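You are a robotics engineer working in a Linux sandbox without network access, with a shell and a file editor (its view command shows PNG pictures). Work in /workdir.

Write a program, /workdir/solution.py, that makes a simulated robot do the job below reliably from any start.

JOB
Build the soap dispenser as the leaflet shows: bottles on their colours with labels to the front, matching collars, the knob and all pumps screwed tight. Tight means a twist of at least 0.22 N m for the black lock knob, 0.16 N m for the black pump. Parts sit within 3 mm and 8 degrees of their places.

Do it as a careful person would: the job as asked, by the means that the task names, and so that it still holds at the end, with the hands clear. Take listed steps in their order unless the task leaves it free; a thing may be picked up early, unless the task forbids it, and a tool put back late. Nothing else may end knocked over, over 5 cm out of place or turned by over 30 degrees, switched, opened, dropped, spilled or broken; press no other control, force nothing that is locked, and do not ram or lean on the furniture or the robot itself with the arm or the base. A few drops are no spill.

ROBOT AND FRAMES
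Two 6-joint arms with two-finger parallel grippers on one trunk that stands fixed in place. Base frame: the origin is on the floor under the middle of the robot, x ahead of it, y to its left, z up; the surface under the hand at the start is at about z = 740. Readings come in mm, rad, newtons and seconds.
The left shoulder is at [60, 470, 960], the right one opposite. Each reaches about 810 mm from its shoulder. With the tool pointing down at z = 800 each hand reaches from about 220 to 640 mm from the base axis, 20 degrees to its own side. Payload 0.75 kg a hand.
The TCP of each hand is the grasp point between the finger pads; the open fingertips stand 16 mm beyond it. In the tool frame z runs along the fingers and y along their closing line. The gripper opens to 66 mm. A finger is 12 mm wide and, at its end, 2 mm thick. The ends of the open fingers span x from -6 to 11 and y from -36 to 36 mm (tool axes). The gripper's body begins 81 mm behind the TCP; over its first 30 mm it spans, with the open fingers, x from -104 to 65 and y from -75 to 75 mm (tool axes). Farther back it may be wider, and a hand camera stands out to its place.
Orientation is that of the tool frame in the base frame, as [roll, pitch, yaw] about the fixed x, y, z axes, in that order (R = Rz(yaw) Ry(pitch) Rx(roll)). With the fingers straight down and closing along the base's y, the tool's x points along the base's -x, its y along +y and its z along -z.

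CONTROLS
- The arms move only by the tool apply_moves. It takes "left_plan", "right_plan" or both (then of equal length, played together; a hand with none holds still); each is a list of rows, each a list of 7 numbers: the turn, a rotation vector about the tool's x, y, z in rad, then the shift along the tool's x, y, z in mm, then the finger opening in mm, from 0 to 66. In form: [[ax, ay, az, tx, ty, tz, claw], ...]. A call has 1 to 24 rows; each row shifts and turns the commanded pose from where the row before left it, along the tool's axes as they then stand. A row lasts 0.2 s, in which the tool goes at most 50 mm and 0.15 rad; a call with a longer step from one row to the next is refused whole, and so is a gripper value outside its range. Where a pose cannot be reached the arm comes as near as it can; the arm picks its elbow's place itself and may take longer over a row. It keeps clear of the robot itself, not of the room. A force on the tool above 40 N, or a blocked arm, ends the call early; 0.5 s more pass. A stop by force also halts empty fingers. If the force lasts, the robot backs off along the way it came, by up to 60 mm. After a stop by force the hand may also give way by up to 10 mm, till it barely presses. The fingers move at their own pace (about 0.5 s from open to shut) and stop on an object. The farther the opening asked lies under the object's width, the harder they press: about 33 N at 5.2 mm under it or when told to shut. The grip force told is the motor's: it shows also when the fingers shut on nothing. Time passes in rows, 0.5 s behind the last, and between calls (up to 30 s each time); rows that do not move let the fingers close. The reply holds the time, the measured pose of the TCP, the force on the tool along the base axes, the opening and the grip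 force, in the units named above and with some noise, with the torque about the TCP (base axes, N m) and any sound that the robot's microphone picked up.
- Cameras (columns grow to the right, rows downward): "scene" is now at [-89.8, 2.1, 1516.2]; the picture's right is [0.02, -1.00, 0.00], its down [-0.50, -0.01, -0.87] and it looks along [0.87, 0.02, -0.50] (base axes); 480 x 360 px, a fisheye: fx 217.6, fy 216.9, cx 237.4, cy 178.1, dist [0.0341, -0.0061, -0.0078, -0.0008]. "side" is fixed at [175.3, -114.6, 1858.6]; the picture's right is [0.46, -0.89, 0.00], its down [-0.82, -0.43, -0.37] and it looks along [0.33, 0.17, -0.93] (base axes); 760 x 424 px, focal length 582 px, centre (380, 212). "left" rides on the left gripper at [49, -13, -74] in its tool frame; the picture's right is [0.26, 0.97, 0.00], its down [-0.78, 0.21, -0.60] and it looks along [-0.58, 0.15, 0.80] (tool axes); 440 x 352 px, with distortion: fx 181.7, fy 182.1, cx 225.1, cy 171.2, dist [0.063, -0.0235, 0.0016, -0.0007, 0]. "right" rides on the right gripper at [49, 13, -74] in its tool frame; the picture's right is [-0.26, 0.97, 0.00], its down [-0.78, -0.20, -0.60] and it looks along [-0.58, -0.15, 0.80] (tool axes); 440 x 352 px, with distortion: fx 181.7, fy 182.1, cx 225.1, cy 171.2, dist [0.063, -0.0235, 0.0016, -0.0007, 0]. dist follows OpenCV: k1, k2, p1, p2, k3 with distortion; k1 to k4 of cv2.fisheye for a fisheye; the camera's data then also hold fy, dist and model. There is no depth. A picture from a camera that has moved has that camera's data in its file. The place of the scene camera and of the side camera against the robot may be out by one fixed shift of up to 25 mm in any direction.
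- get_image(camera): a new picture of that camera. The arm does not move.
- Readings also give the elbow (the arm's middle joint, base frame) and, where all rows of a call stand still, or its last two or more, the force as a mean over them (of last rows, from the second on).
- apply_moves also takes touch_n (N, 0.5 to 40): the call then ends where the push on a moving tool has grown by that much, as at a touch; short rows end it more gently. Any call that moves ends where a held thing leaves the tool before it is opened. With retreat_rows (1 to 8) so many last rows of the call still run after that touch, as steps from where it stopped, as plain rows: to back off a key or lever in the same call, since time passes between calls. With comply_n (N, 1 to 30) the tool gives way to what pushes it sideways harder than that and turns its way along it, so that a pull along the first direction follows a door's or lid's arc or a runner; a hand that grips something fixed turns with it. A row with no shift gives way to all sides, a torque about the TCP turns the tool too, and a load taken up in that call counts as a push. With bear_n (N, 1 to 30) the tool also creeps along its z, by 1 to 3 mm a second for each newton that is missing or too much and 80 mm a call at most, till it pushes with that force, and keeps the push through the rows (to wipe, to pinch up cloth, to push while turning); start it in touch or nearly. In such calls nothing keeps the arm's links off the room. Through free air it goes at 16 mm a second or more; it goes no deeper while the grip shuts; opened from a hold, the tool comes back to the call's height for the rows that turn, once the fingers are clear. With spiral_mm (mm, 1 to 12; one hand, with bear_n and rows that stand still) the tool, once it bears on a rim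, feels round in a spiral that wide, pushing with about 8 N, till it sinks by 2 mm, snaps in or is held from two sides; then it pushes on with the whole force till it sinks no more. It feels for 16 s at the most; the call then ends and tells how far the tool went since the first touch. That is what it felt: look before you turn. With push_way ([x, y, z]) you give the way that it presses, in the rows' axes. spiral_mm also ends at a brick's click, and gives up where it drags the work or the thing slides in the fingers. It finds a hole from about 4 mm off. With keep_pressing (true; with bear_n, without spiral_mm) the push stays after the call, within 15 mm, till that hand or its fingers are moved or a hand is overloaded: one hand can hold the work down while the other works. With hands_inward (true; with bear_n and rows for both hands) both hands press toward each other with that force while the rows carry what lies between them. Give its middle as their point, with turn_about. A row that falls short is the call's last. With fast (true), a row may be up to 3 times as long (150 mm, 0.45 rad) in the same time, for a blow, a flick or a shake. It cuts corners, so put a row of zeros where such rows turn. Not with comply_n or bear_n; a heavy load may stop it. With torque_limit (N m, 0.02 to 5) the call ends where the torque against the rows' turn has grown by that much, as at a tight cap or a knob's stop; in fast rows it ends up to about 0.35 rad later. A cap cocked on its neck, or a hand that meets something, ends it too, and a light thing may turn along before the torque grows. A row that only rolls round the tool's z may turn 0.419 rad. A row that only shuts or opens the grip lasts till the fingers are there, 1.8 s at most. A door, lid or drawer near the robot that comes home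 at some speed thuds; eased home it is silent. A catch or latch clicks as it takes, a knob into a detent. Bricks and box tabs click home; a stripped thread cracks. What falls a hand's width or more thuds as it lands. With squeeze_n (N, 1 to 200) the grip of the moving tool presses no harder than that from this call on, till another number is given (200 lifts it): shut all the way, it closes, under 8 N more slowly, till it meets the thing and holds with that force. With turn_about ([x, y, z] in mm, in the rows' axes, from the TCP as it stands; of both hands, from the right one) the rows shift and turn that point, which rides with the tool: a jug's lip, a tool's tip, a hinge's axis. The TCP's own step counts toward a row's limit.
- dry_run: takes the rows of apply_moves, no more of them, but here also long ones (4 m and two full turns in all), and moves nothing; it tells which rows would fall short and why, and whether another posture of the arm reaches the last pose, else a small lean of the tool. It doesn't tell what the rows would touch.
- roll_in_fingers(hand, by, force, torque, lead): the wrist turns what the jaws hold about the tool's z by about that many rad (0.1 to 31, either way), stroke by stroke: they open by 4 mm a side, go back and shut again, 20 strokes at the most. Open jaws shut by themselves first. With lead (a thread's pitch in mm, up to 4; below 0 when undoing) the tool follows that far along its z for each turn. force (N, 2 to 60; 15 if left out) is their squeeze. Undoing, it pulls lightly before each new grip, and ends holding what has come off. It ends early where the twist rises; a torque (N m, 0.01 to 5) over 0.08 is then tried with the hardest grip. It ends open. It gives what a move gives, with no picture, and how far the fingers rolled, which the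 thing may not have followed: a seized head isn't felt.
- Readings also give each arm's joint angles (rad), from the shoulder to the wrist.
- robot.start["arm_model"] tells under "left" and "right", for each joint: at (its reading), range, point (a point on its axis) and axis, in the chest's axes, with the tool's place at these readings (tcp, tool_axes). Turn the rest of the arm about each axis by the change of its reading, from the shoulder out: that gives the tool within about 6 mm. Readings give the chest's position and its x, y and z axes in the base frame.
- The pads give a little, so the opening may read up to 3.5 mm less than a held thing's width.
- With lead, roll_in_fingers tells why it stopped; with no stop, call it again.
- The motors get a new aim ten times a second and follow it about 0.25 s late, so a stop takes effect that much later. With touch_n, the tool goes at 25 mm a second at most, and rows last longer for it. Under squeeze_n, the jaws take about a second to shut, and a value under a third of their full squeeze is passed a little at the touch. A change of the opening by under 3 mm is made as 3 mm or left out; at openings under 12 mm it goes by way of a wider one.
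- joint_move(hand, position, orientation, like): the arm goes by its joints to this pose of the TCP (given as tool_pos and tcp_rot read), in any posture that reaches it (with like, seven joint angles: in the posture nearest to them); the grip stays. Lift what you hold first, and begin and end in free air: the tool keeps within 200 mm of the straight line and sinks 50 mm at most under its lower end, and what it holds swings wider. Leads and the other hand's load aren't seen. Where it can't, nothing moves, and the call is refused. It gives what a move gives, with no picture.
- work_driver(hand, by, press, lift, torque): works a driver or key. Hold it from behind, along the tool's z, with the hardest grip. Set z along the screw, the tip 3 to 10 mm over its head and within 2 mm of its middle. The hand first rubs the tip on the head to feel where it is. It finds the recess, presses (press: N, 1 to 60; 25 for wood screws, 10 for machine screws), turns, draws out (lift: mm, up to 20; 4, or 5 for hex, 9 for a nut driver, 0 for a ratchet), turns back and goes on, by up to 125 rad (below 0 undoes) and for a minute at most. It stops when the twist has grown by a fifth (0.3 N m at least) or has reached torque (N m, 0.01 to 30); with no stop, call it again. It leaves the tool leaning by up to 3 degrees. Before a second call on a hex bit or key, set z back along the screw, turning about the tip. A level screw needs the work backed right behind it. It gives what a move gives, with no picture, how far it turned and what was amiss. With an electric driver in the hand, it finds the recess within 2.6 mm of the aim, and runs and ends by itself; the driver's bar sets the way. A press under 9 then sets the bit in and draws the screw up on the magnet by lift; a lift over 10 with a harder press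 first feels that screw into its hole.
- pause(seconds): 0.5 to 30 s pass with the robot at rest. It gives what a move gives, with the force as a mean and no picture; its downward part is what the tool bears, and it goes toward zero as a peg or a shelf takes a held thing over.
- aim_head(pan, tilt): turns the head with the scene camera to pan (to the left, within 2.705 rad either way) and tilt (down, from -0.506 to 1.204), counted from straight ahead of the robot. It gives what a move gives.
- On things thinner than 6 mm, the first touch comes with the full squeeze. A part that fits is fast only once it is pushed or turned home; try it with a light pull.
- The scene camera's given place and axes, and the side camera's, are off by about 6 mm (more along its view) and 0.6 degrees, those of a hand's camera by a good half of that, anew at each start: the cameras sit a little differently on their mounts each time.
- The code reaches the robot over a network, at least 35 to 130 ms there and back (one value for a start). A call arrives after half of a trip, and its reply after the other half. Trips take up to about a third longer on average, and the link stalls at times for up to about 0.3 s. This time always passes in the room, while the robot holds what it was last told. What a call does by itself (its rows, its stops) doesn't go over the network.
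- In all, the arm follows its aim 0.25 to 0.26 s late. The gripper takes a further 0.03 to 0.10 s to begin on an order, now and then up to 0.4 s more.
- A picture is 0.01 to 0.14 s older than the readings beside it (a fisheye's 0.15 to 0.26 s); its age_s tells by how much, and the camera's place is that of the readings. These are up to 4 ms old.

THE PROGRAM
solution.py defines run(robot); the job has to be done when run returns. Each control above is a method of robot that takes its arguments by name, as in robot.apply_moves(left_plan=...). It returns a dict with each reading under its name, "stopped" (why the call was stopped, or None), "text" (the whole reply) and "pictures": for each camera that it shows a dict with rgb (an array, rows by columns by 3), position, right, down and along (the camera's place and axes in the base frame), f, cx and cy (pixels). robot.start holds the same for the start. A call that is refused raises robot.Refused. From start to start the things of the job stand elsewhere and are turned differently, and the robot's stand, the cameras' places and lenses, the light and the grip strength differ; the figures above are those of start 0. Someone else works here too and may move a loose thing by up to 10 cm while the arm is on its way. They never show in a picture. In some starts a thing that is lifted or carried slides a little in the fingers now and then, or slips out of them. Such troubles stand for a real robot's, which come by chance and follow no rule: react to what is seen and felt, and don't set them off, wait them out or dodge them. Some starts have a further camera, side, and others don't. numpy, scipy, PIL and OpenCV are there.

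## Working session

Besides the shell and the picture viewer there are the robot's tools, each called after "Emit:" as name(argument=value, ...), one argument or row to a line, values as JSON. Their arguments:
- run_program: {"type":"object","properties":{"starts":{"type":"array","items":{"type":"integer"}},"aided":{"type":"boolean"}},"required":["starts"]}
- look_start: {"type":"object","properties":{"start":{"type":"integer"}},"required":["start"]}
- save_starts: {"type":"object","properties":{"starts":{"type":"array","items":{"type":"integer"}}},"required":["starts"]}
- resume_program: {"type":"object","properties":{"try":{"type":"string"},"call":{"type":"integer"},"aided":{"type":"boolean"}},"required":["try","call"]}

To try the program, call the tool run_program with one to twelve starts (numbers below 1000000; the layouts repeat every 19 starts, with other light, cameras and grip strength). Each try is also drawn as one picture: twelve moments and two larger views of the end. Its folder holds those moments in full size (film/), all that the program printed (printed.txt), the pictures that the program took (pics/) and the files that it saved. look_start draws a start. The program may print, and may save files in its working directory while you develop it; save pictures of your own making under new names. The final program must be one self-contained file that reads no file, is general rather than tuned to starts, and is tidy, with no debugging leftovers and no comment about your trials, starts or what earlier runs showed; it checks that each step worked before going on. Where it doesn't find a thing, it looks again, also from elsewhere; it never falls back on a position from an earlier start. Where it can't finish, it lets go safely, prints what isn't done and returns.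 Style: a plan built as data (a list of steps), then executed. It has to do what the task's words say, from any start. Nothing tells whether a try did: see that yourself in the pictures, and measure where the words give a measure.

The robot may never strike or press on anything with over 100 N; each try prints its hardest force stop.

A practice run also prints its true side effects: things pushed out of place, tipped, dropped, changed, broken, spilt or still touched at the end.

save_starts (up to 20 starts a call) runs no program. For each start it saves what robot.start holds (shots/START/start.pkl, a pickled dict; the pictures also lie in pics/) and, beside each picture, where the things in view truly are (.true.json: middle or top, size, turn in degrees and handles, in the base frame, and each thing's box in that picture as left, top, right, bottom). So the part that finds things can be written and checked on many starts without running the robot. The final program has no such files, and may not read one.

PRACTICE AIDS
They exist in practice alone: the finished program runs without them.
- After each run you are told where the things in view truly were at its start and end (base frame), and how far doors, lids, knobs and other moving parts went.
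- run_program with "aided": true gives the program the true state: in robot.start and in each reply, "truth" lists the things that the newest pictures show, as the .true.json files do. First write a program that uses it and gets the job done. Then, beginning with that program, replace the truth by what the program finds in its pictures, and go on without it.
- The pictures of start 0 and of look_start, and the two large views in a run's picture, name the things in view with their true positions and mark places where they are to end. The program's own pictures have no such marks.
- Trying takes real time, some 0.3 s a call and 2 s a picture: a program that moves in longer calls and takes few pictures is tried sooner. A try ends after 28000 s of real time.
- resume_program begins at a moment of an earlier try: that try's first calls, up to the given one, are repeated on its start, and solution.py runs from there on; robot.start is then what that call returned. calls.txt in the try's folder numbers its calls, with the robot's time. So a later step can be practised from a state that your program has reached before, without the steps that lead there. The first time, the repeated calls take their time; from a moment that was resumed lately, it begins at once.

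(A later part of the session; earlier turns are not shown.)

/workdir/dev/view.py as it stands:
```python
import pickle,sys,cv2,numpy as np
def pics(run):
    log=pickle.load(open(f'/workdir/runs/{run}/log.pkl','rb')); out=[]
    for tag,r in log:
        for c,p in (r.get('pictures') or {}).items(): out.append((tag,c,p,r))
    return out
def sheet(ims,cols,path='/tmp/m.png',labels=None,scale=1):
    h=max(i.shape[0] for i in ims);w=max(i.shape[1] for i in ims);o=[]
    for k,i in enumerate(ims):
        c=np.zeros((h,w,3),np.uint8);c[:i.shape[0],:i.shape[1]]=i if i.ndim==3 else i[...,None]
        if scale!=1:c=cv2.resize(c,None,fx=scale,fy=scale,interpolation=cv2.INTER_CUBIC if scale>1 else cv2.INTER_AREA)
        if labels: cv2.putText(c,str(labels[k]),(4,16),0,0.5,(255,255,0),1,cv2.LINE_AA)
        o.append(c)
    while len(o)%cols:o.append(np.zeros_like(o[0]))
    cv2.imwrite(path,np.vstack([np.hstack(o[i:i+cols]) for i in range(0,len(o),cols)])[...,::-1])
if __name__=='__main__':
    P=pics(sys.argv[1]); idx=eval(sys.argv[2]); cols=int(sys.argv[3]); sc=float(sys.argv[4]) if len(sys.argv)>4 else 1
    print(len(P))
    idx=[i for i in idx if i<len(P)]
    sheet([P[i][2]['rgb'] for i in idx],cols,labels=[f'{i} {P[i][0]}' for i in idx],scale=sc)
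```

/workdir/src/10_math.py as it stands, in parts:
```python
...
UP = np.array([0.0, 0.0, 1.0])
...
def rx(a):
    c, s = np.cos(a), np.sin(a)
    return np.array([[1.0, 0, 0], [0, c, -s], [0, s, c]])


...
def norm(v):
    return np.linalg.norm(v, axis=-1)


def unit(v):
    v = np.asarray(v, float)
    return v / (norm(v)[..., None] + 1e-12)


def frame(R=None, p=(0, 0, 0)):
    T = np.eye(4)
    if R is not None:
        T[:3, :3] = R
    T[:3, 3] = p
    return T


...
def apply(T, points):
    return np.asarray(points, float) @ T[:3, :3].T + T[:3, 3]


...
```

Emit:
run_program(
  starts=[0,1,2,4,5,8,9,11,12,15,17,18],
  aided=true,
)

```text
start 0: the program ran to its end; ended at 67 s after 30 calls; force stops 0; side effects: none; picture: runs/024_start0/film.png
truly, at the start (base frame, mm): dispenser stand middle [512.0, 19.0, 804.0], turned 83.0 degrees; orange shampoo bottle middle [556.0, 390.0, 803.0], turned -86.0 degrees; green conditioner bottle middle [493.0, 213.0, 803.0], turned -87.0 degrees; blue shower gel bottle middle [641.0, 324.0, 803.0], turned 127.0 degrees; lock plate middle [358.0, 0.0, 756.0], turned -94.0 degrees; orange collar middle [388.0, 288.0, 744.0], turned -49.0 degrees; green collar middle [317.0, 329.0, 744.0], turned -71.0 degrees; blue collar middle [317.0, 204.0, 744.0], turned 24.0 degrees; black lock knob middle [404.0, -207.0, 749.0], turned -93.0 degrees; black pump middle [511.0, -213.0, 754.0], turned -90.0 degrees; black pump middle [526.0, -326.0, 823.0], turned -76.0 degrees; black pump middle [557.0, -442.0, 758.0], turned -105.0 degrees; oak plate rest middle [337.0, 2.0, 747.0], turned -94.0 degrees
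truly, at the end (base frame, mm): dispenser stand middle [512.0, 19.0, 804.0], turned 83.0 degrees; orange shampoo bottle middle [556.0, 390.0, 803.0], turned -86.0 degrees; green conditioner bottle middle [493.0, 213.0, 803.0], turned -87.0 degrees; blue shower gel bottle middle [641.0, 324.0, 803.0], turned 127.0 degrees; lock plate middle [358.0, 0.0, 756.0], turned -94.0 degrees; orange collar middle [388.0, 288.0, 744.0], turned -49.0 degrees; green collar middle [317.0, 329.0, 744.0], turned -71.0 degrees; blue collar middle [317.0, 204.0, 744.0], turned 24.0 degrees; black lock knob middle [404.0, -207.0, 749.0], turned -93.0 degrees; black pump middle [511.0, -213.0, 754.0], turned -90.0 degrees; black pump middle [526.0, -326.0, 823.0], turned -76.0 degrees; black pump middle [557.0, -442.0, 758.0], turned -105.0 degrees; oak plate rest middle [337.0, 2.0, 747.0], turned -94.0 degrees; oak pump rack middle [535.0, -323.0, 794.0], turned -82.0 degrees; leaflet middle [719.0, 13.0, 873.0], turned -85.0 degrees

start 1: the program ran to its end; ended at 69 s after 30 calls; force stops 0; side effects: none; picture: runs/024_start1/film.png
truly, at the start (base frame, mm): dispenser stand middle [455.0, -144.0, 804.0], turned 82.0 degrees; orange shampoo bottle middle [494.0, 279.0, 803.0], turned -72.0 degrees; green conditioner bottle middle [474.0, 45.0, 803.0], turned -118.0 degrees; blue shower gel bottle middle [452.0, 187.0, 803.0], turned -90.0 degrees; lock plate middle [276.0, -158.0, 756.0], turned -93.0 degrees; orange collar middle [262.0, 116.0, 744.0], turned -96.0 degrees; green collar middle [327.0, 193.0, 744.0], turned -77.0 degrees; blue collar middle [267.0, 45.0, 744.0], turned 134.0 degrees; black lock knob middle [341.0, -369.0,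 749.0], turned 110.0 degrees; black pump middle [581.0, -411.0, 823.0], turned -110.0 degrees; black pump middle [568.0, -484.0, 823.0], turned -94.0 degrees; black pump middle [534.0, -632.0, 754.0], turned -116.0 degrees; oak plate rest middle [254.0, -157.0, 747.0], turned -93.0 degrees
truly, at the end (base frame, mm): dispenser stand middle [455.0, -144.0, 804.0], turned 82.0 degrees; orange shampoo bottle middle [494.0, 279.0, 803.0], turned -72.0 degrees; green conditioner bottle middle [474.0, 45.0, 803.0], turned -118.0 degrees; blue shower gel bottle middle [452.0, 187.0, 803.0], turned -90.0 degrees; lock plate middle [276.0, -158.0, 756.0], turned -93.0 degrees; orange collar middle [262.0, 116.0, 744.0], turned -96.0 degrees; green collar middle [327.0, 193.0, 744.0], turned -77.0 degrees; blue collar middle [267.0, 45.0, 744.0], turned 134.0 degrees; black lock knob middle [341.0, -369.0, 749.0], turned 110.0 degrees; black pump middle [581.0, -411.0, 823.0], turned -110.0 degrees; black pump middle [568.0, -484.0, 823.0], turned -94.0 degrees; black pump middle [534.0, -632.0, 754.0], turned -116.0 degrees; oak plate rest middle [254.0, -157.0, 747.0], turned -93.0 degrees; leaflet middle [726.0, -40.0, 873.0], turned -108.0 degrees

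start 2: the program ran to its end; ended at 64 s after 29 calls; force stops 0; side effects: none; picture: runs/024_start2/film.png
truly, at the start (base frame, mm): dispenser stand middle [407.0, -165.0, 804.0], turned -96.0 degrees; orange shampoo bottle middle [370.0, 242.0, 803.0], turned -69.0 degrees; green conditioner bottle middle [376.0, 20.0, 803.0], turned -70.0 degrees; blue shower gel bottle middle [460.0, 55.0, 803.0], turned -63.0 degrees; lock plate middle [242.0, -213.0, 756.0], turned -86.0 degrees; orange collar middle [215.0, 14.0, 744.0], turned -139.0 degrees; green collar middle [235.0, 174.0, 744.0], turned -109.0 degrees; blue collar middle [287.0, 16.0, 744.0], turned -56.0 degrees; black lock knob middle [326.0, -472.0, 749.0], turned -111.0 degrees; black pump middle [435.0, -421.0, 823.0], turned -114.0 degrees; black pump middle [418.0, -494.0, 823.0], turned -98.0 degrees; black pump middle [401.0, -565.0, 823.0], turned -90.0 degrees; oak pump rack middle [426.0, -495.0, 794.0], turned -104.0 degrees; oak plate rest middle [220.0, -215.0, 747.0], turned -86.0 degrees; leaflet middle [654.0, -109.0, 873.0], turned -84.0 degrees
truly, at the end (base frame, mm): dispenser stand middle [407.0, -165.0, 804.0], turned -96.0 degrees; orange shampoo bottle middle [370.0, 242.0, 803.0], turned -69.0 degrees; green conditioner bottle middle [376.0, 20.0, 803.0], turned -70.0 degrees; blue shower gel bottle middle [460.0, 55.0, 803.0], turned -63.0 degrees; lock plate middle [242.0, -213.0, 756.0], turned -86.0 degrees; orange collar middle [215.0, 14.0, 744.0], turned -139.0 degrees; green collar middle [235.0, 174.0, 744.0], turned -109.0 degrees; blue collar middle [287.0, 16.0, 744.0], turned -56.0 degrees; black lock knob middle [326.0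, -472.0, 749.0], turned -111.0 degrees; black pump middle [435.0, -421.0, 823.0], turned -114.0 degrees; black pump middle [418.0, -494.0, 823.0], turned -98.0 degrees; black pump middle [401.0, -565.0, 823.0], turned -90.0 degrees; leaflet middle [654.0, -109.0, 873.0], turned -84.0 degrees; oak plate rest middle [220.0, -215.0, 747.0], turned -86.0 degrees; oak pump rack middle [426.0, -495.0, 794.0], turned -104.0 degrees

start 4: the program ran to its end; ended at 65 s after 30 calls; force stops 0; side effects: none; picture: runs/024_start4/film.png
truly, at the start (base frame, mm): dispenser stand middle [407.0, -18.0, 804.0], turned -85.0 degrees; orange shampoo bottle middle [326.0, 457.0, 803.0], turned -117.0 degrees; green conditioner bottle middle [448.0, 218.0, 803.0], turned -73.0 degrees; blue shower gel bottle middle [528.0, 333.0, 803.0], turned 129.0 degrees; lock plate middle [212.0, -8.0, 756.0], turned -87.0 degrees; orange collar middle [233.0, 296.0, 744.0], turned -79.0 degrees; green collar middle [377.0, 307.0, 744.0], turned -64.0 degrees; blue collar middle [274.0, 221.0, 744.0], turned -116.0 degrees; black lock knob middle [300.0, -201.0, 749.0], turned -97.0 degrees; black pump middle [411.0, -274.0, 823.0], turned -100.0 degrees; black pump middle [411.0, -348.0, 823.0], turned -84.0 degrees; black pump middle [411.0, -421.0, 823.0], turned -76.0 degrees; oak plate rest middle [190.0, -9.0, 747.0], turned -87.0 degrees; leaflet middle [619.0, -77.0, 873.0], turned -87.0 degrees; oak pump rack middle [420.0, -347.0, 794.0], turned -90.0 degrees
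truly, at the end (base frame, mm): dispenser stand middle [407.0, -18.0, 804.0], turned -85.0 degrees; orange shampoo bottle middle [326.0, 457.0, 803.0], turned -117.0 degrees; green conditioner bottle middle [448.0, 218.0, 803.0], turned -73.0 degrees; blue shower gel bottle middle [528.0, 333.0, 803.0], turned 129.0 degrees; lock plate middle [212.0, -8.0, 756.0], turned -87.0 degrees; orange collar middle [233.0, 296.0, 744.0], turned -79.0 degrees; green collar middle [377.0, 307.0, 744.0], turned -64.0 degrees; blue collar middle [274.0, 221.0, 744.0], turned -116.0 degrees; black lock knob middle [300.0, -201.0, 749.0], turned -97.0 degrees; black pump middle [411.0, -274.0, 823.0], turned -100.0 degrees; black pump middle [411.0, -348.0, 823.0], turned -84.0 degrees; black pump middle [411.0, -421.0, 823.0], turned -76.0 degrees; leaflet middle [619.0, -77.0, 873.0], turned -87.0 degrees; oak pump rack middle [420.0, -347.0, 794.0], turned -90.0 degrees; oak plate rest middle [190.0, -9.0, 747.0], turned -87.0 degrees

start 5: the program ran to its end; ended at 65 s after 30 calls; force stops 0; side effects: none; picture: runs/024_start5/film.png
truly, at the start (base frame, mm): dispenser stand middle [443.0, -40.0, 804.0], turned -99.0 degrees; orange shampoo bottle middle [435.0, 316.0, 803.0], turned -90.0 degrees; green conditioner bottle middle [496.0, 149.0, 803.0], turned -96.0 degrees; blue shower gel bottle middle [541.0, 297.0, 803.0], turned -161.0 degrees; lock plate middle [279.0, -54.0, 756.0], turned -80.0 degrees; orange collar middle [280.0, 238.0, 744.0], turned -89.0 degrees; green collar middle [340.0, 311.0, 744.0], turned -59.0 degrees; blue collar middle [340.0, 137.0, 744.0], turned -96.0 degrees; black lock knob middle [297.0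, -276.0, 749.0], turned 171.0 degrees; black pump middle [553.0, -316.0, 823.0], turned -109.0 degrees; black pump middle [540.0, -390.0, 823.0], turned -93.0 degrees; black pump middle [523.0, -535.0, 754.0], turned 40.0 degrees; oak plate rest middle [258.0, -58.0, 747.0], turned -80.0 degrees; oak pump rack middle [549.0, -390.0, 794.0], turned -99.0 degrees; leaflet middle [692.0, -12.0, 873.0], turned -97.0 degrees
truly, at the end (base frame, mm): dispenser stand middle [443.0, -40.0, 804.0], turned -99.0 degrees; orange shampoo bottle middle [435.0, 316.0, 803.0], turned -90.0 degrees; green conditioner bottle middle [496.0, 149.0, 803.0], turned -96.0 degrees; blue shower gel bottle middle [541.0, 297.0, 803.0], turned -161.0 degrees; lock plate middle [279.0, -54.0, 756.0], turned -80.0 degrees; orange collar middle [280.0, 238.0, 744.0], turned -89.0 degrees; green collar middle [340.0, 311.0, 744.0], turned -59.0 degrees; blue collar middle [340.0, 137.0, 744.0], turned -96.0 degrees; black lock knob middle [297.0, -276.0, 749.0], turned 171.0 degrees; black pump middle [553.0, -316.0, 823.0], turned -109.0 degrees; black pump middle [540.0, -390.0, 823.0], turned -93.0 degrees; black pump middle [523.0, -535.0, 754.0], turned 40.0 degrees; oak plate rest middle [258.0, -58.0, 747.0], turned -80.0 degrees; oak pump rack middle [549.0, -390.0, 794.0], turned -99.0 degrees; leaflet middle [692.0, -12.0, 873.0], turned -97.0 degrees

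start 8: the program ran to its end; ended at 66 s after 30 calls; force stops 0; side effects: none; picture: runs/024_start8/film.png
truly, at the start (base frame, mm): dispenser stand middle [389.0, -99.0, 804.0], turned -87.0 degrees; orange shampoo bottle middle [518.0, 373.0, 803.0], turned -111.0 degrees; green conditioner bottle middle [448.0, 175.0, 803.0], turned -134.0 degrees; blue shower gel bottle middle [460.0, 270.0, 803.0], turned -113.0 degrees; lock plate middle [246.0, -94.0, 756.0], turned -92.0 degrees; orange collar middle [235.0, 245.0, 744.0], turned -95.0 degrees; green collar middle [340.0, 280.0, 744.0], turned -81.0 degrees; blue collar middle [356.0, 132.0, 744.0], turned -90.0 degrees; black lock knob middle [342.0, -299.0, 749.0], turned -76.0 degrees; black pump middle [458.0, -276.0, 749.0], turned -125.0 degrees; black pump middle [446.0, -397.0, 823.0], turned -81.0 degrees; black pump middle [450.0, -470.0, 823.0], turned -73.0 degrees; oak plate rest middle [225.0, -93.0, 747.0], turned -92.0 degrees; oak pump rack middle [454.0, -395.0, 794.0], turned -87.0 degrees; leaflet middle [684.0, -1.0, 873.0], turned -85.0 degrees
truly, at the end (base frame, mm): dispenser stand middle [389.0, -99.0, 804.0], turned -87.0 degrees; orange shampoo bottle middle [518.0, 373.0, 803.0], turned -111.0 degrees; green conditioner bottle middle [448.0, 175.0, 803.0], turned -134.0 degrees; blue shower gel bottle middle [460.0, 270.0, 803.0], turned -113.0 degrees; lock plate middle [246.0, -94.0, 756.0], turned -92.0 degrees; orange collar middle [235.0, 245.0, 744.0], turned -95.0 degrees; green collar middle [340.0, 280.0, 744.0], turned -81.0 degrees; blue collar middle [356.0, 132.0, 744.0], turned -90.0 degrees; black lock knob middle [342.0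, -299.0, 749.0], turned -76.0 degrees; black pump middle [458.0, -276.0, 749.0], turned -125.0 degrees; black pump middle [446.0, -397.0, 823.0], turned -81.0 degrees; black pump middle [450.0, -470.0, 823.0], turned -73.0 degrees; oak plate rest middle [225.0, -93.0, 747.0], turned -92.0 degrees; oak pump rack middle [454.0, -395.0, 794.0], turned -87.0 degrees; leaflet middle [684.0, -1.0, 873.0], turned -85.0 degrees

start 9: the program ran to its end; ended at 66 s after 30 calls; force stops 0; side effects: none; picture: runs/024_start9/film.png
truly, at the start (base frame, mm): dispenser stand middle [409.0, -41.0, 804.0], turned 102.0 degrees; orange shampoo bottle middle [374.0, 398.0, 803.0], turned -102.0 degrees; green conditioner bottle middle [523.0, 189.0, 803.0], turned -80.0 degrees; blue shower gel bottle middle [427.0, 280.0, 803.0], turned 103.0 degrees; lock plate middle [228.0, -95.0, 756.0], turned -95.0 degrees; orange collar middle [218.0, 134.0, 744.0], turned -74.0 degrees; green collar middle [319.0, 256.0, 744.0], turned -11.0 degrees; blue collar middle [292.0, 168.0, 744.0], turned -104.0 degrees; black lock knob middle [321.0, -242.0, 749.0], turned -94.0 degrees; black pump middle [431.0, -280.0, 823.0], turned -79.0 degrees; black pump middle [457.0, -350.0, 823.0], turned -63.0 degrees; black pump middle [517.0, -503.0, 754.0], turned -116.0 degrees; oak plate rest middle [207.0, -93.0, 747.0], turned -95.0 degrees; oak pump rack middle [465.0, -346.0, 794.0], turned -69.0 degrees; leaflet middle [687.0, 20.0, 873.0], turned -94.0 degrees
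truly, at the end (base frame, mm): dispenser stand middle [409.0, -41.0, 804.0], turned 102.0 degrees; orange shampoo bottle middle [374.0, 398.0, 803.0], turned -102.0 degrees; green conditioner bottle middle [523.0, 189.0, 803.0], turned -80.0 degrees; blue shower gel bottle middle [427.0, 280.0, 803.0], turned 103.0 degrees; lock plate middle [228.0, -95.0, 756.0], turned -95.0 degrees; orange collar middle [218.0, 134.0, 744.0], turned -74.0 degrees; green collar middle [319.0, 256.0, 744.0], turned -11.0 degrees; blue collar middle [292.0, 168.0, 744.0], turned -104.0 degrees; black lock knob middle [321.0, -242.0, 749.0], turned -94.0 degrees; black pump middle [431.0, -280.0, 823.0], turned -79.0 degrees; black pump middle [457.0, -350.0, 823.0], turned -63.0 degrees; black pump middle [517.0, -503.0, 754.0], turned -116.0 degrees; oak pump rack middle [465.0, -346.0, 794.0], turned -69.0 degrees; oak plate rest middle [207.0, -93.0, 747.0], turned -95.0 degrees; leaflet middle [687.0, 20.0, 873.0], turned -94.0 degrees

start 11: the program ran to its end; ended at 66 s after 30 calls; force stops 0; side effects: none; picture: runs/024_start11/film.png
truly, at the start (base frame, mm): dispenser stand middle [479.0, -132.0, 804.0], turned -84.0 degrees; orange shampoo bottle middle [421.0, 267.0, 803.0], turned -71.0 degrees; green conditioner bottle middle [500.0, 73.0, 803.0], turned -72.0 degrees; blue shower gel bottle middle [439.0, 174.0, 803.0], turned -85.0 degrees; lock plate middle [279.0, -172.0, 756.0], turned -77.0 degrees; orange collar middle [343.0, 166.0, 744.0], turned -112.0 degrees; green collar middle [291.0, 245.0, 744.0], turned -122.0 degrees; blue collar middle [313.0, 79.0, 744.0], turned -138.0 degrees; black lock knob middle [312.0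, -342.0, 749.0], turned -79.0 degrees; black pump middle [463.0, -356.0, 823.0], turned -86.0 degrees; black pump middle [481.0, -428.0, 823.0], turned -70.0 degrees; black pump middle [502.0, -637.0, 754.0], turned -115.0 degrees; oak plate rest middle [258.0, -176.0, 747.0], turned -77.0 degrees; oak pump rack middle [489.0, -425.0, 794.0], turned -76.0 degrees; leaflet middle [730.0, -239.0, 873.0], turned -95.0 degrees
truly, at the end (base frame, mm): dispenser stand middle [479.0, -132.0, 804.0], turned -84.0 degrees; orange shampoo bottle middle [421.0, 267.0, 803.0], turned -71.0 degrees; green conditioner bottle middle [500.0, 73.0, 803.0], turned -72.0 degrees; blue shower gel bottle middle [439.0, 174.0, 803.0], turned -85.0 degrees; lock plate middle [279.0, -172.0, 756.0], turned -77.0 degrees; orange collar middle [343.0, 166.0, 744.0], turned -112.0 degrees; green collar middle [291.0, 245.0, 744.0], turned -122.0 degrees; blue collar middle [313.0, 79.0, 744.0], turned -138.0 degrees; black lock knob middle [312.0, -342.0, 749.0], turned -79.0 degrees; black pump middle [463.0, -356.0, 823.0], turned -86.0 degrees; black pump middle [481.0, -428.0, 823.0], turned -70.0 degrees; black pump middle [502.0, -637.0, 754.0], turned -115.0 degrees; oak plate rest middle [258.0, -176.0, 747.0], turned -77.0 degrees; oak pump rack middle [489.0, -425.0, 794.0], turned -76.0 degrees; leaflet middle [730.0, -239.0, 873.0], turned -95.0 degrees

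start 12: the program ran to its end; ended at 66 s after 30 calls; force stops 0; side effects: none; picture: runs/024_start12/film.png
truly, at the start (base frame, mm): dispenser stand middle [490.0, -27.0, 804.0], turned -91.0 degrees; orange shampoo bottle middle [582.0, 419.0, 803.0], turned -86.0 degrees; green conditioner bottle middle [569.0, 165.0, 803.0], turned -122.0 degrees; blue shower gel bottle middle [520.0, 316.0, 803.0], turned -41.0 degrees; lock plate middle [324.0, 52.0, 756.0], turned -88.0 degrees; orange collar middle [319.0, 244.0, 744.0], turned -105.0 degrees; green collar middle [285.0, 340.0, 744.0], turned -86.0 degrees; blue collar middle [429.0, 220.0, 744.0], turned 78.0 degrees; black lock knob middle [304.0, -136.0, 749.0], turned -16.0 degrees; black pump middle [637.0, -264.0, 823.0], turned -127.0 degrees; black pump middle [603.0, -331.0, 823.0], turned -111.0 degrees; black pump middle [531.0, -460.0, 754.0], turned -131.0 degrees; oak plate rest middle [303.0, 51.0, 747.0], turned -88.0 degrees; oak pump rack middle [611.0, -334.0, 794.0], turned -117.0 degrees
truly, at the end (base frame, mm): dispenser stand middle [490.0, -27.0, 804.0], turned -91.0 degrees; orange shampoo bottle middle [582.0, 419.0, 803.0], turned -86.0 degrees; green conditioner bottle middle [569.0, 165.0, 803.0], turned -122.0 degrees; blue shower gel bottle middle [520.0, 316.0, 803.0], turned -41.0 degrees; lock plate middle [324.0, 52.0, 756.0], turned -88.0 degrees; orange collar middle [319.0, 244.0, 744.0], turned -105.0 degrees; green collar middle [285.0, 340.0, 744.0], turned -86.0 degrees; blue collar middle [429.0, 220.0, 744.0], turned 78.0 degrees; black lock knob middle [304.0, -136.0, 749.0], turned -16.0 degrees; black pump middle [637.0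, -264.0, 823.0], turned -127.0 degrees; black pump middle [603.0, -331.0, 823.0], turned -111.0 degrees; black pump middle [531.0, -460.0, 754.0], turned -131.0 degrees; oak plate rest middle [303.0, 51.0, 747.0], turned -88.0 degrees; oak pump rack middle [611.0, -334.0, 794.0], turned -117.0 degrees

start 15: the program ran to its end; ended at 67 s after 30 calls; force stops 0; side effects: none; picture: runs/024_start15/film.png
truly, at the start (base frame, mm): dispenser stand middle [473.0, -81.0, 804.0], turned 88.0 degrees; orange shampoo bottle middle [545.0, 308.0, 803.0], turned -100.0 degrees; green conditioner bottle middle [491.0, 110.0, 803.0], turned -86.0 degrees; blue shower gel bottle middle [419.0, 211.0, 803.0], turned -80.0 degrees; lock plate middle [261.0, -116.0, 756.0], turned -81.0 degrees; orange collar middle [262.0, 185.0, 744.0], turned -66.0 degrees; green collar middle [392.0, 338.0, 744.0], turned -112.0 degrees; blue collar middle [342.0, 110.0, 744.0], turned -68.0 degrees; black lock knob middle [375.0, -225.0, 749.0], turned 173.0 degrees; black pump middle [469.0, -313.0, 754.0], turned -91.0 degrees; black pump middle [454.0, -432.0, 823.0], turned -83.0 degrees; black pump middle [456.0, -505.0, 823.0], turned -75.0 degrees; oak plate rest middle [240.0, -119.0, 747.0], turned -81.0 degrees
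truly, at the end (base frame, mm): dispenser stand middle [473.0, -81.0, 804.0], turned 88.0 degrees; orange shampoo bottle middle [545.0, 308.0, 803.0], turned -100.0 degrees; green conditioner bottle middle [491.0, 110.0, 803.0], turned -86.0 degrees; blue shower gel bottle middle [419.0, 211.0, 803.0], turned -80.0 degrees; lock plate middle [261.0, -116.0, 756.0], turned -81.0 degrees; orange collar middle [262.0, 185.0, 744.0], turned -66.0 degrees; green collar middle [392.0, 338.0, 744.0], turned -112.0 degrees; blue collar middle [342.0, 110.0, 744.0], turned -68.0 degrees; black lock knob middle [375.0, -225.0, 749.0], turned 173.0 degrees; black pump middle [469.0, -313.0, 754.0], turned -91.0 degrees; black pump middle [454.0, -432.0, 823.0], turned -83.0 degrees; black pump middle [456.0, -505.0, 823.0], turned -75.0 degrees; oak plate rest middle [240.0, -119.0, 747.0], turned -81.0 degrees; leaflet middle [691.0, -48.0, 873.0], turned -85.0 degrees; oak pump rack middle [463.0, -431.0, 794.0], turned -89.0 degrees

start 17: the program ran to its end; ended at 66 s after 30 calls; force stops 0; side effects: none; picture: runs/024_start17/film.png
truly, at the start (base frame, mm): dispenser stand middle [538.0, -5.0, 804.0], turned -96.0 degrees; orange shampoo bottle middle [662.0, 314.0, 803.0], turned 70.0 degrees; green conditioner bottle middle [609.0, 211.0, 803.0], turned -110.0 degrees; blue shower gel bottle middle [505.0, 201.0, 803.0], turned -85.0 degrees; lock plate middle [368.0, 20.0, 756.0], turned -84.0 degrees; orange collar middle [404.0, 303.0, 744.0], turned -84.0 degrees; green collar middle [312.0, 268.0, 744.0], turned -119.0 degrees; blue collar middle [399.0, 188.0, 744.0], turned -43.0 degrees; black lock knob middle [411.0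, -156.0, 749.0], turned -173.0 degrees; black pump middle [502.0, -224.0, 823.0], turned -95.0 degrees; black pump middle [508.0, -299.0, 823.0], turned -79.0 degrees; black pump middle [536.0, -473.0, 754.0], turned -114.0 degrees; oak plate rest middle [346.0, 18.0, 747.0], turned -84.0 degrees; oak pump rack middle [517.0, -297.0, 794.0], turned -85.0 degrees
truly, at the end (base frame, mm): dispenser stand middle [538.0, -5.0, 804.0], turned -96.0 degrees; orange shampoo bottle middle [662.0, 314.0, 803.0], turned 70.0 degrees; green conditioner bottle middle [609.0, 211.0, 803.0], turned -110.0 degrees; blue shower gel bottle middle [505.0, 201.0, 803.0], turned -85.0 degrees; lock plate middle [368.0, 20.0, 756.0], turned -84.0 degrees; orange collar middle [404.0, 303.0, 744.0], turned -84.0 degrees; green collar middle [312.0, 268.0, 744.0], turned -119.0 degrees; blue collar middle [399.0, 188.0, 744.0], turned -43.0 degrees; black lock knob middle [411.0, -156.0, 749.0], turned -173.0 degrees; black pump middle [502.0, -224.0, 823.0], turned -95.0 degrees; black pump middle [508.0, -299.0, 823.0], turned -79.0 degrees; black pump middle [536.0, -473.0, 754.0], turned -114.0 degrees; oak pump rack middle [517.0, -297.0, 794.0], turned -85.0 degrees; oak plate rest middle [346.0, 18.0, 747.0], turned -84.0 degrees

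start 18: the program ran to its end; ended at 66 s after 30 calls; force stops 0; side effects: none; picture: runs/024_start18/film.png
truly, at the start (base frame, mm): dispenser stand middle [519.0, -20.0, 804.0], turned 70.0 degrees; orange shampoo bottle middle [554.0, 443.0, 803.0], turned -113.0 degrees; green conditioner bottle middle [496.0, 233.0, 803.0], turned -87.0 degrees; blue shower gel bottle middle [620.0, 340.0, 803.0], turned -65.0 degrees; lock plate middle [330.0, 1.0, 756.0], turned -90.0 degrees; orange collar middle [299.0, 193.0, 744.0], turned 156.0 degrees; green collar middle [472.0, 340.0, 744.0], turned -127.0 degrees; blue collar middle [399.0, 222.0, 744.0], turned -121.0 degrees; black lock knob middle [346.0, -210.0, 749.0], turned 103.0 degrees; black pump middle [634.0, -253.0, 823.0], turned -119.0 degrees; black pump middle [610.0, -324.0, 823.0], turned -103.0 degrees; black pump middle [573.0, -459.0, 754.0], turned -103.0 degrees; oak plate rest middle [309.0, 1.0, 747.0], turned -90.0 degrees; oak pump rack middle [618.0, -326.0, 794.0], turned -109.0 degrees
truly, at the end (base frame, mm): dispenser stand middle [519.0, -20.0, 804.0], turned 70.0 degrees; orange shampoo bottle middle [554.0, 443.0, 803.0], turned -113.0 degrees; green conditioner bottle middle [496.0, 233.0, 803.0], turned -87.0 degrees; blue shower gel bottle middle [620.0, 340.0, 803.0], turned -65.0 degrees; lock plate middle [330.0, 1.0, 756.0], turned -90.0 degrees; orange collar middle [299.0, 193.0, 744.0], turned 156.0 degrees; green collar middle [472.0, 340.0, 744.0], turned -127.0 degrees; blue collar middle [399.0, 222.0, 744.0], turned -121.0 degrees; black lock knob middle [346.0, -210.0, 749.0], turned 103.0 degrees; black pump middle [634.0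, -253.0, 823.0], turned -119.0 degrees; black pump middle [610.0, -324.0, 823.0], turned -103.0 degrees; black pump middle [573.0, -459.0, 754.0], turned -103.0 degrees; oak plate rest middle [309.0, 1.0, 747.0], turned -90.0 degrees; oak pump rack middle [618.0, -326.0, 794.0], turned -109.0 degrees
```

```bash
cd /workdir/dev; python3 - <<'E'
from view import *
P=pics('024_start0'); print([(t,c) for t,c,_,_ in P])
P=[p for p in P if p[0]!='start']
sheet([p[2]['rgb'] for p in P],3,labels=[f'{i} {p[1]}' for i,p in enumerate(P)],scale=0.9)
E
```

```text
[('start', 'scene'), ('start', 'right'), ('start', 'left'), ('start', 'side'), ('wide', 'scene'), ('view', 'left'), ('view', 'left'), ('view', 'left'), ('view', 'left'), ('view', 'left'), ('view', 'right'), ('view', 'right'), ('view', 'right'), ('view', 'right'), ('view', 'right')]
```

View /tmp/m.png

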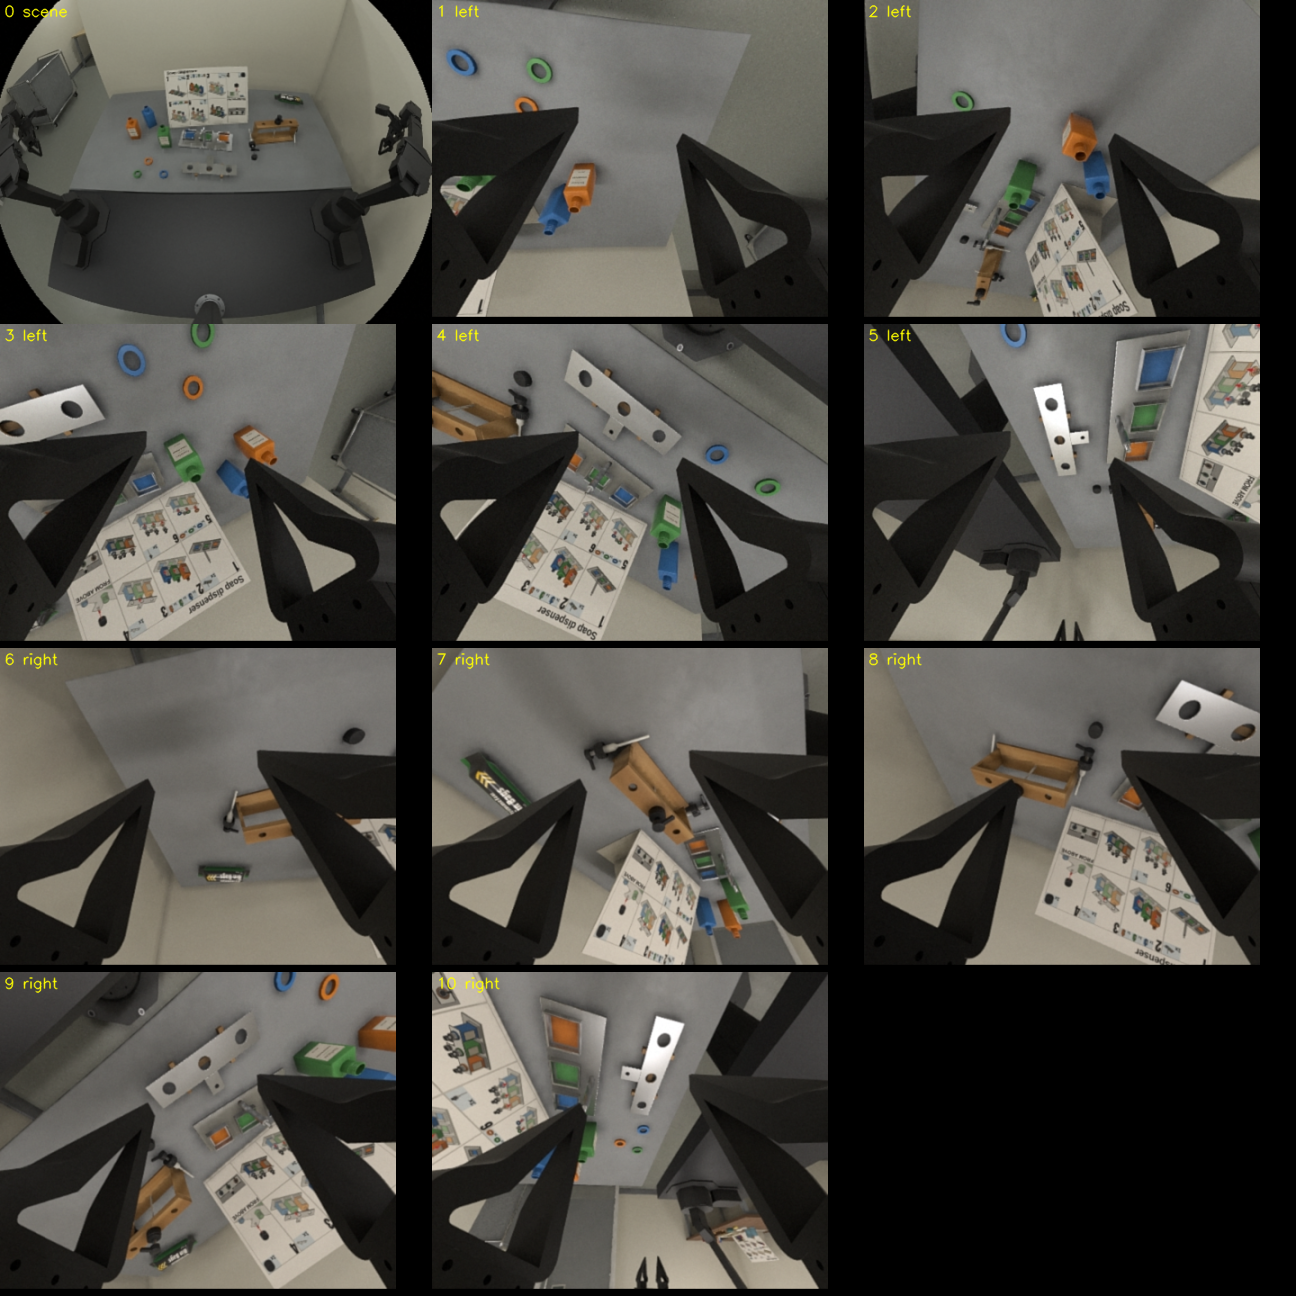

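```bash
cd /workdir/dev; cat geo4.py; python3 - <<'E'
from view import *
P=pics('004_start4')
ii=[6,9,13,22,27,33,36,46,49]
sheet([P[i][2]['rgb'] for i in ii],3,labels=[f'{i} {P[i][0]}' for i in ii],scale=0.98)
E
```

```text
import sys; sys.path.insert(0,'/workdir/dev')
from kin import *; from cam import *; from view import *
np.set_printoptions(precision=1,suppress=True,linewidth=200)
CAL={'left':([1.89,-0.12,0.34,-3.76,-0.91,-1.99],[-0.24,0.19,0.05,-6.34,-0.48,3.74]),'right':([1.12,-0.26,0.24,-1.67,-1.12,-1.09],[0.02,-0.29,-0.05,-3.34,1.54,0.41])}
def campose(e):
    t,h,p,r=e; l=r['_last']; Rt=rpy(l[h+'_tcp_rot']); pt=np.array(l[h+'_tool_pos']); o,c=map(np.array,CAL[h])
    R,pp=fk(h,ik(h,Rt,pt)+np.radians(o))
    return R@expm(np.radians(c[:3]))@Rt.T@orth(camR(p)), pp+R@(Rt.T@(p['position']-pt)+c[3:])
def crop(e,X,half,zoom,gamma=0.7):
    R,C=campose(e); u=proj(e[2],R.T@(np.array(X)-C)); x0,y0=int(u[0]-half[0]),int(u[1]-half[1])
    im=cv2.copyMakeBorder(e[2]['rgb'],300,300,300,300,0)[y0+300:y0+300+2*half[1],x0+300:x0+300+2*half[0]]
    im=cv2.resize((255*(im/255.)**gamma).astype(np.uint8),None,fx=zoom,fy=zoom,interpolation=cv2.INTER_CUBIC)
    for x in range(-(-x0//20)*20,x0+2*half[0],20): X_=int((x-x0+.5)*zoom); cv2.line(im,(X_,0),(X_,8),(255,255,0)); cv2.putText(im,str(x),(X_-10,20),0,.4,(255,255,0))
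    for y in range(-(-y0//20)*20,y0+2*half[1],20): Y_=int((y-y0+.5)*zoom); cv2.line(im,(0,Y_),(8,Y_),(255,255,0)); cv2.putText(im,str(y),(10,Y_+4),0,.4,(255,255,0))
    return im,(x0,y0,zoom)
def ortho(e,O,ax,ay,w,h,s=6,gamma=0.7):
    """picture resampled on the plane O+u*ax+v*ay, s px per mm, v up"""
    R,C=campose(e); u,v=np.meshgrid(np.arange(w[0],w[1],1/s),np.arange(h[1],h[0],-1/s))
    uv=proj(e[2],(np.array(O)+u[...,None]*np.array(ax)+v[...,None]*np.array(ay)-C)@R).astype(np.float32)
    im=cv2.remap((255*(e[2]['rgb']/255.)**gamma).astype(np.uint8),uv[...,0],uv[...,1],cv2.INTER_CUBIC)
    for x in range(-(-w[0]//10)*10,w[1],10): X_=int((x-w[0])*s); cv2.line(im,(X_,0),(X_,10),(255,255,0)); cv2.putText(im,str(x),(X_-10,22),0,.4,(255,255,0))
    for y in range(-(-h[0]//10)*10,h[1],10): Y_=int((h[1]-y)*s); cv2.line(im,(0,Y_),(10,Y_),(255,255,0)); cv2.putText(im,str(y),(12,Y_+4),0,.4,(255,255,0))
    return im
def side(e,O,w,h,s=6,gamma=0.7):
    R,C=campose(e); d=np.array(O)-C; ax=np.array([d[1],-d[0],0]); ax/=np.linalg.norm(ax); print('elev',np.degrees(np.arctan2(C[2]-O[2]-(h[0]+h[1])/2,np.hypot(d[0],d[1]))))
    return ortho(e,O,ax,[0,0,1],w,h,s,gamma)
```

View /tmp/m.png

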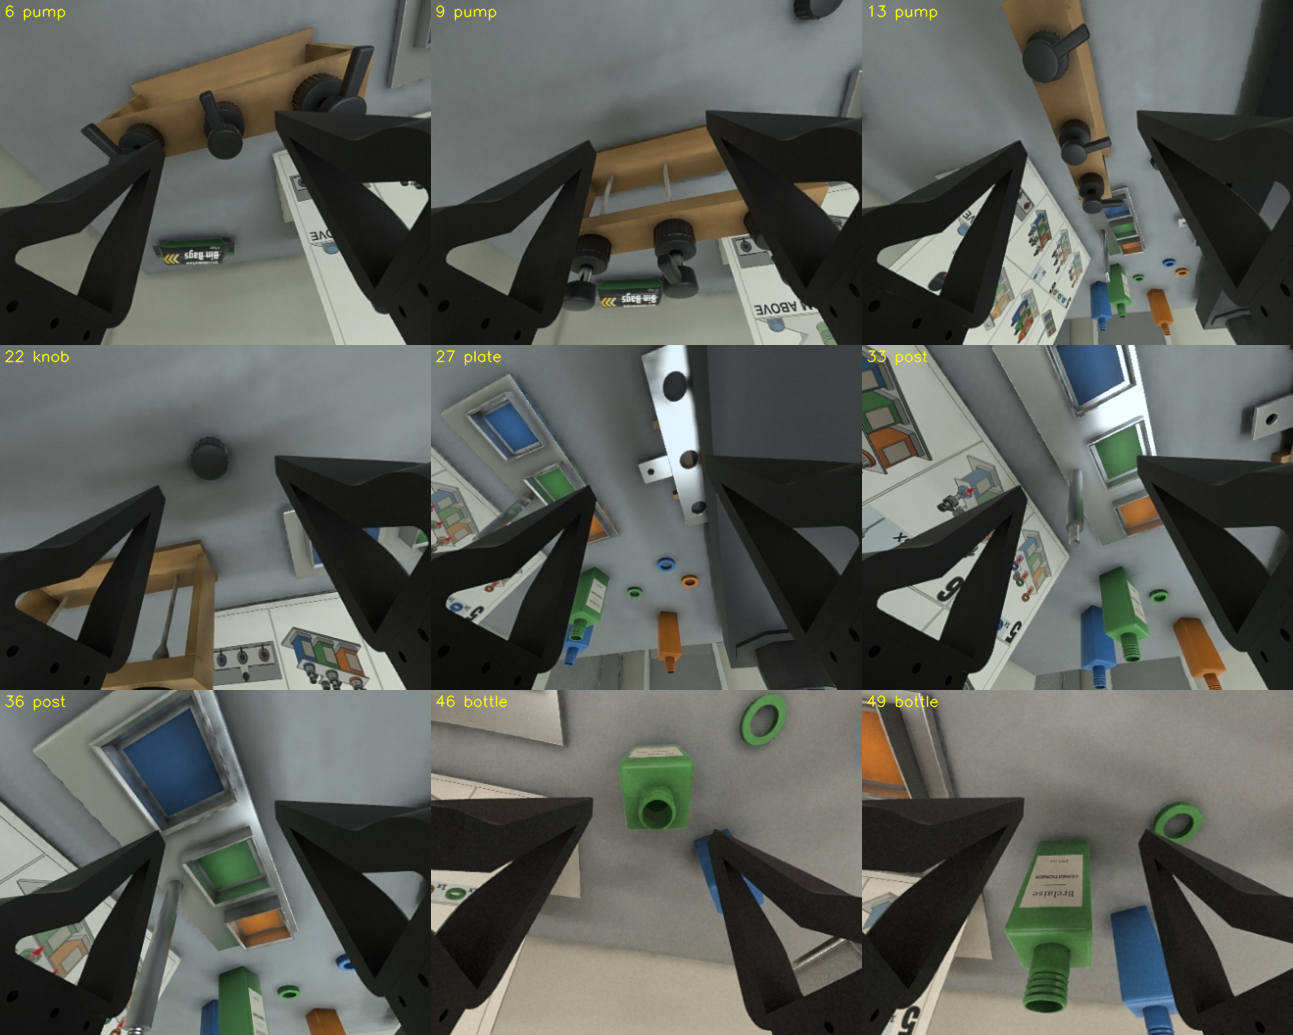

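```bash
cd /workdir; cat > src/30_shapes.py <<'E'

# ---------------------------------------------------------------- shapes (mm, each in its own frame)

TABLE = 740.0
COLOURS = ("orange", "green", "blue")
POCKET_X = {"orange": -85.0, "green": 0.0, "blue": 85.0}
POCKET_Y, POST_Y = -15.5, 39.5
FLOOR, WALL_TOP, SHOULDERS, PLATE_TOP, NECK_TOP, STUD_TOP = 10.0, 26.0, 110.0, 114.0, 137.0, 128.0
RACK_HOLES, RACK_TOP = (-74.0, 0.0, 74.0), 108.0


class Solid:
    """A box or an upright rod. Holes are (x, y, radius); a traced solid's outline is sought in pictures."""

    def __init__(self, tint, x, y, z, is_rod=False, bevel=0.0, holes=(), traced=True, pitch=0.0):
        spans = np.array([x, y, z], float)
        self.tint, self.is_rod, self.bevel, self.traced = tint, is_rod, bevel, traced
        self.half = (spans[:, 1] - spans[:, 0]) / 2
        self.frame = frame(rx(pitch), spans.mean(1))
        self.holes = [(np.array(hole[:2]) - spans.mean(1)[:2], hole[2]) for hole in holes]

    def rim(self, corners, height, facing):
        """Edges round a prism: both ends, and the normals of the two faces that meet there."""
        corners = np.c_[corners, np.zeros(len(corners))]
        ends = np.roll(corners, -1, 0)
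        sides = facing * unit(np.cross(ends - corners, UP))
        edges = [(a + up * height * UP, b + up * height * UP, n, up * UP)
                 for up in (-1, 1) for a, b, n in zip(corners, ends, sides)]
        if facing > 0 and height > 0.5:
            edges += [(a - height * UP, a + height * UP, n, m) for a, n, m in zip(corners, sides, np.roll(sides, 1, 0))]
        return edges

    def edge_samples(self):
        """Rows of point, tangent, two face normals and bevel."""
        core = self.half - self.bevel
        corners = circle(core[0]) if self.is_rod else np.array([[1, 1], [-1, 1], [-1, -1], [1, -1]]) * core[:2]
        edges = [(*edge, self.bevel) for edge in self.rim(corners, core[2], 1)]
        for centre, radius in self.holes:
            edges += [(*edge, 0.0) for edge in self.rim(centre + circle(radius), self.half[2], -1)]
        R, rows = self.frame[:3, :3], []
        for a, b, first, second, bevel in edges:
            count = int(np.clip(norm(b - a) / 2.5, 1, 10 if self.is_rod else 50))
            rows += [[*apply(self.frame, a + (b - a) * (k + 0.5) / count), *R @ (b - a) / count,
                      *R @ first, *R @ second, bevel] for k in range(count)]
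        return np.array(rows)

    def skin(self):
        """Points on the solid's sides."""
        levels = np.linspace(-self.half[2], self.half[2], int(self.half[2] / 8) + 2)
        if self.is_rod:
            ring = circle(self.half[0], 10 if self.half[0] > 4 else 3)
        else:
            xs, ys = (np.linspace(-half, half, int(half / 9) + 2) for half in self.half[:2])
            ring = [(x, y) for x in xs for y in ys if x in xs[[0, -1]] or y in ys[[0, -1]]]
        return apply(self.frame, [(*point, z) for point in ring for z in levels])


def circle(radius, count=40):
    angles = np.arange(count) * 2 * np.pi / count
    return radius * np.c_[np.cos(angles), np.sin(angles)]


def about(middle, half):
    return middle - half, middle + half


def rod(tint, radius, z, at=(0, 0), **more):
    return Solid(tint, about(at[0], radius), about(at[1], radius), z, is_rod=True, **more)


class Shape:
    def __init__(self, solids):
        self.solids = solids
        traced = [(k, solid.edge_samples()) for k, solid in enumerate(solids) if solid.traced]
        self.edges = np.vstack([rows for _, rows in traced] or [np.zeros((0, 13))])
        self.owner = np.array([k for k, rows in traced for _ in rows], int)
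        self.skin = np.vstack([solid.skin() for solid in solids if solid.half.min() > 0.5])

    def outline(self, eye):
        """The edge samples that form outlines as seen from eye: points, tangents, outward ways, solids."""
        sight = eye - self.edges[:, :3]
        chosen = (np.sum(self.edges[:, 6:9] * sight, 1) > 0) != (np.sum(self.edges[:, 9:12] * sight, 1) > 0)
        edges = self.edges[chosen]
        outward = unit(np.cross(edges[:, 3:6], sight[chosen]))
        outward *= np.sign(np.sum(outward * (edges[:, 6:9] + edges[:, 9:12]), 1))[:, None]
        return edges[:, :3] + edges[:, 12:] * outward, edges[:, 3:6], outward, self.owner[chosen]


def stand_shape():
    solids = [Solid("metal", (-130, 130), (-55, 55), (0, FLOOR), traced=False),
              rod("metal", 7, (FLOOR, SHOULDERS), (0, POST_Y), traced=False),
              rod("metal", 4, (SHOULDERS, STUD_TOP), (0, POST_Y), traced=False)]
    for colour, x in POCKET_X.items():
        solids.append(Solid(colour, about(x, 23), about(POCKET_Y, 23), (FLOOR, FLOOR + 0.3)))
        for side in (-28.75, 28.75):
            solids.append(Solid("metal", about(x + side, 2), about(POCKET_Y, 30.75), (FLOOR, WALL_TOP)))
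            solids.append(Solid("metal", about(x, 30.75), about(POCKET_Y + side, 2), (FLOOR, WALL_TOP)))
    return Shape(solids)


def bottle_shape(colour):
    return Shape([Solid(colour, (-26, 26), (-26, 26), (0, 100), bevel=2.5),
                  Solid("white", (-20, 20), (-26.3, -26), (20, 80)),
                  rod(colour, 11.7, (100, 127)), rod("shade", 9, (127, 127.1))])


def collar_shape(colour):
    return Shape([rod(colour, 20, (0, 9), bevel=0.8, holes=[(0, 0, 12.5)])])


SHAPES = {
    "stand": stand_shape(),
    "plate": Shape([Solid("metal", (-120, 120), (-27, 27), (0, 4), holes=[(x, 0, 13) for x in POCKET_X.values()]),
                    Solid("metal", (-16, 16), (27, 70), (0, 4), holes=[(0, POST_Y - POCKET_Y, 5)])]),
    "rest": Shape([Solid("wood", (-60, 60), (-35, 35), (0, 13.5), traced=False)]),
    "knob": Shape([rod("black", 14, (0, 18), bevel=1.0)]),
    "pump": Shape([rod("black", 16, (0, 18), bevel=1.0), rod("black", 11, (32, 44), bevel=1.0),
                   Solid("black", (-4.5, 4.5), (-34, 0), (37, 44), bevel=1.0),
                   rod("metal", 4.5, (18, 32), traced=False), rod("white", 5.5, (-23, 0)), rod("white", 2.5, (-94, -23))]),
    "rack": Shape([Solid("wood", (-110, 110), (-22, 22), (96, RACK_TOP)),
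                   Solid("wood", (-110, -98), (-22, 22), (0, 96)), Solid("wood", (98, 110), (-22, 22), (0, 96)),
                   Solid("wood", (-110, 110), (-35, -22), (0, 12)), Solid("wood", (-110, 110), (22, 35), (0, 12))]),
    "leaflet": Shape([Solid("white", (-210, 210), about(-48, 1), about(132.5, 141), pitch=-0.349),
                      Solid("white", (-210, 210), about(48, 1), about(132.5, 141), pitch=0.349, traced=False)]),
    "room": Shape([Solid("black", (-300, 180), (-620, 620), (770, 823), traced=False)]),
    **{f"{colour} bottle": bottle_shape(colour) for colour in COLOURS},
    **{f"{colour} collar": collar_shape(colour) for colour in COLOURS},
}


class Scenery:
    """Solids at their places, for casting rays and measuring clearance."""

    def __init__(self, placed):
        self.solids = [solid for shape, _ in placed for solid in shape.solids]
        self.frames = np.array([pose @ solid.frame for shape, pose in placed for solid in shape.solids])
        self.half = np.array([solid.half for solid in self.solids])
        self.is_rod = np.array([solid.is_rod for solid in self.solids])

    def first_hits(self, eye, targets):
        """For the ray from eye through each target, the index of the solid that it meets first, or -1."""
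        ways, nearest, hits = unit(targets - eye), np.full(len(targets), np.inf), np.full(len(targets), -1)
        for k, solid in enumerate(self.solids):
            R, centre = self.frames[k, :3, :3], self.frames[k, :3, 3]
            near = np.flatnonzero(norm(centre - eye) ** 2 - np.maximum(ways @ (centre - eye), 0) ** 2 < solid.half @ solid.half)
            if not len(near):
                continue
            origin, way, half = (eye - centre) @ R, ways[near] @ R + 1e-12, solid.half - 0.3 * solid.bevel
            low, high = (-np.sign(way) * half - origin) / way, (np.sign(way) * half - origin) / way
            enter, leave = low.max(1), high.min(1)
            if solid.is_rod:
                a, b = np.sum(way[:, :2] ** 2, 1), way[:, :2] @ origin[:2]
                root = np.sqrt(np.maximum(b * b - a * (origin[:2] @ origin[:2] - half[0] ** 2), 0))
                enter, leave = np.maximum(enter, (-b - root) / a), np.minimum(leave, (-b + root) / a)
            met = (enter < leave) & (enter > 0) & (enter < nearest[near])
            for middle, radius in solid.holes:
                met &= np.max([norm(origin[:2] + way[:, :2] * t[:, None] - middle) for t in (enter, leave)], 0) > radius
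            nearest[near[met]], hits[near[met]] = enter[met], k
        return hits

    def clearance(self, points, radii=0.0, cap=40.0):
        """The least gap between the solids or the table and a set of balls, for each of several sets."""
        radii = np.broadcast_to(radii, points.shape[:-1])
        gaps = np.minimum(points[..., 2] - TABLE - radii, cap)
        low, high = (points - radii[..., None]).min((0, 1)), (points + radii[..., None]).max((0, 1))
        extent = np.einsum("kij,kj->ki", np.abs(self.frames[:, :3, :3]), self.half) + cap
        centres = self.frames[:, :3, 3]
        for k in np.flatnonzero(np.all((centres - extent < high) & (centres + extent > low), 1) & (self.half.min(1) > 0.5)):
            beyond = np.abs((points - centres[k]) @ self.frames[k, :3, :3])
            if self.is_rod[k]:
                beyond[..., 0], beyond[..., 1] = np.hypot(beyond[..., 0], beyond[..., 1]), -1e3
            beyond -= self.half[k]
            gaps = np.minimum(gaps, norm(np.maximum(beyond, 0)) + np.minimum(beyond.max(-1), 0) - radii)
        return gaps.min(-1)

E
cd dev; python3 - <<'E'
from view import *
P=pics('022_start4')
ims=[(255*(P[i][2]['rgb']/255.)**0.6).astype(np.uint8) for i in (7,8,10,11)]
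print([P[i][3]['_last']['left_grip_width'] for i in (7,8,9,10,11)])
sheet(ims,2,scale=1.45)
E
```

```text
[65.9, 49.9, 32.0, 24.2, 10.1]
```

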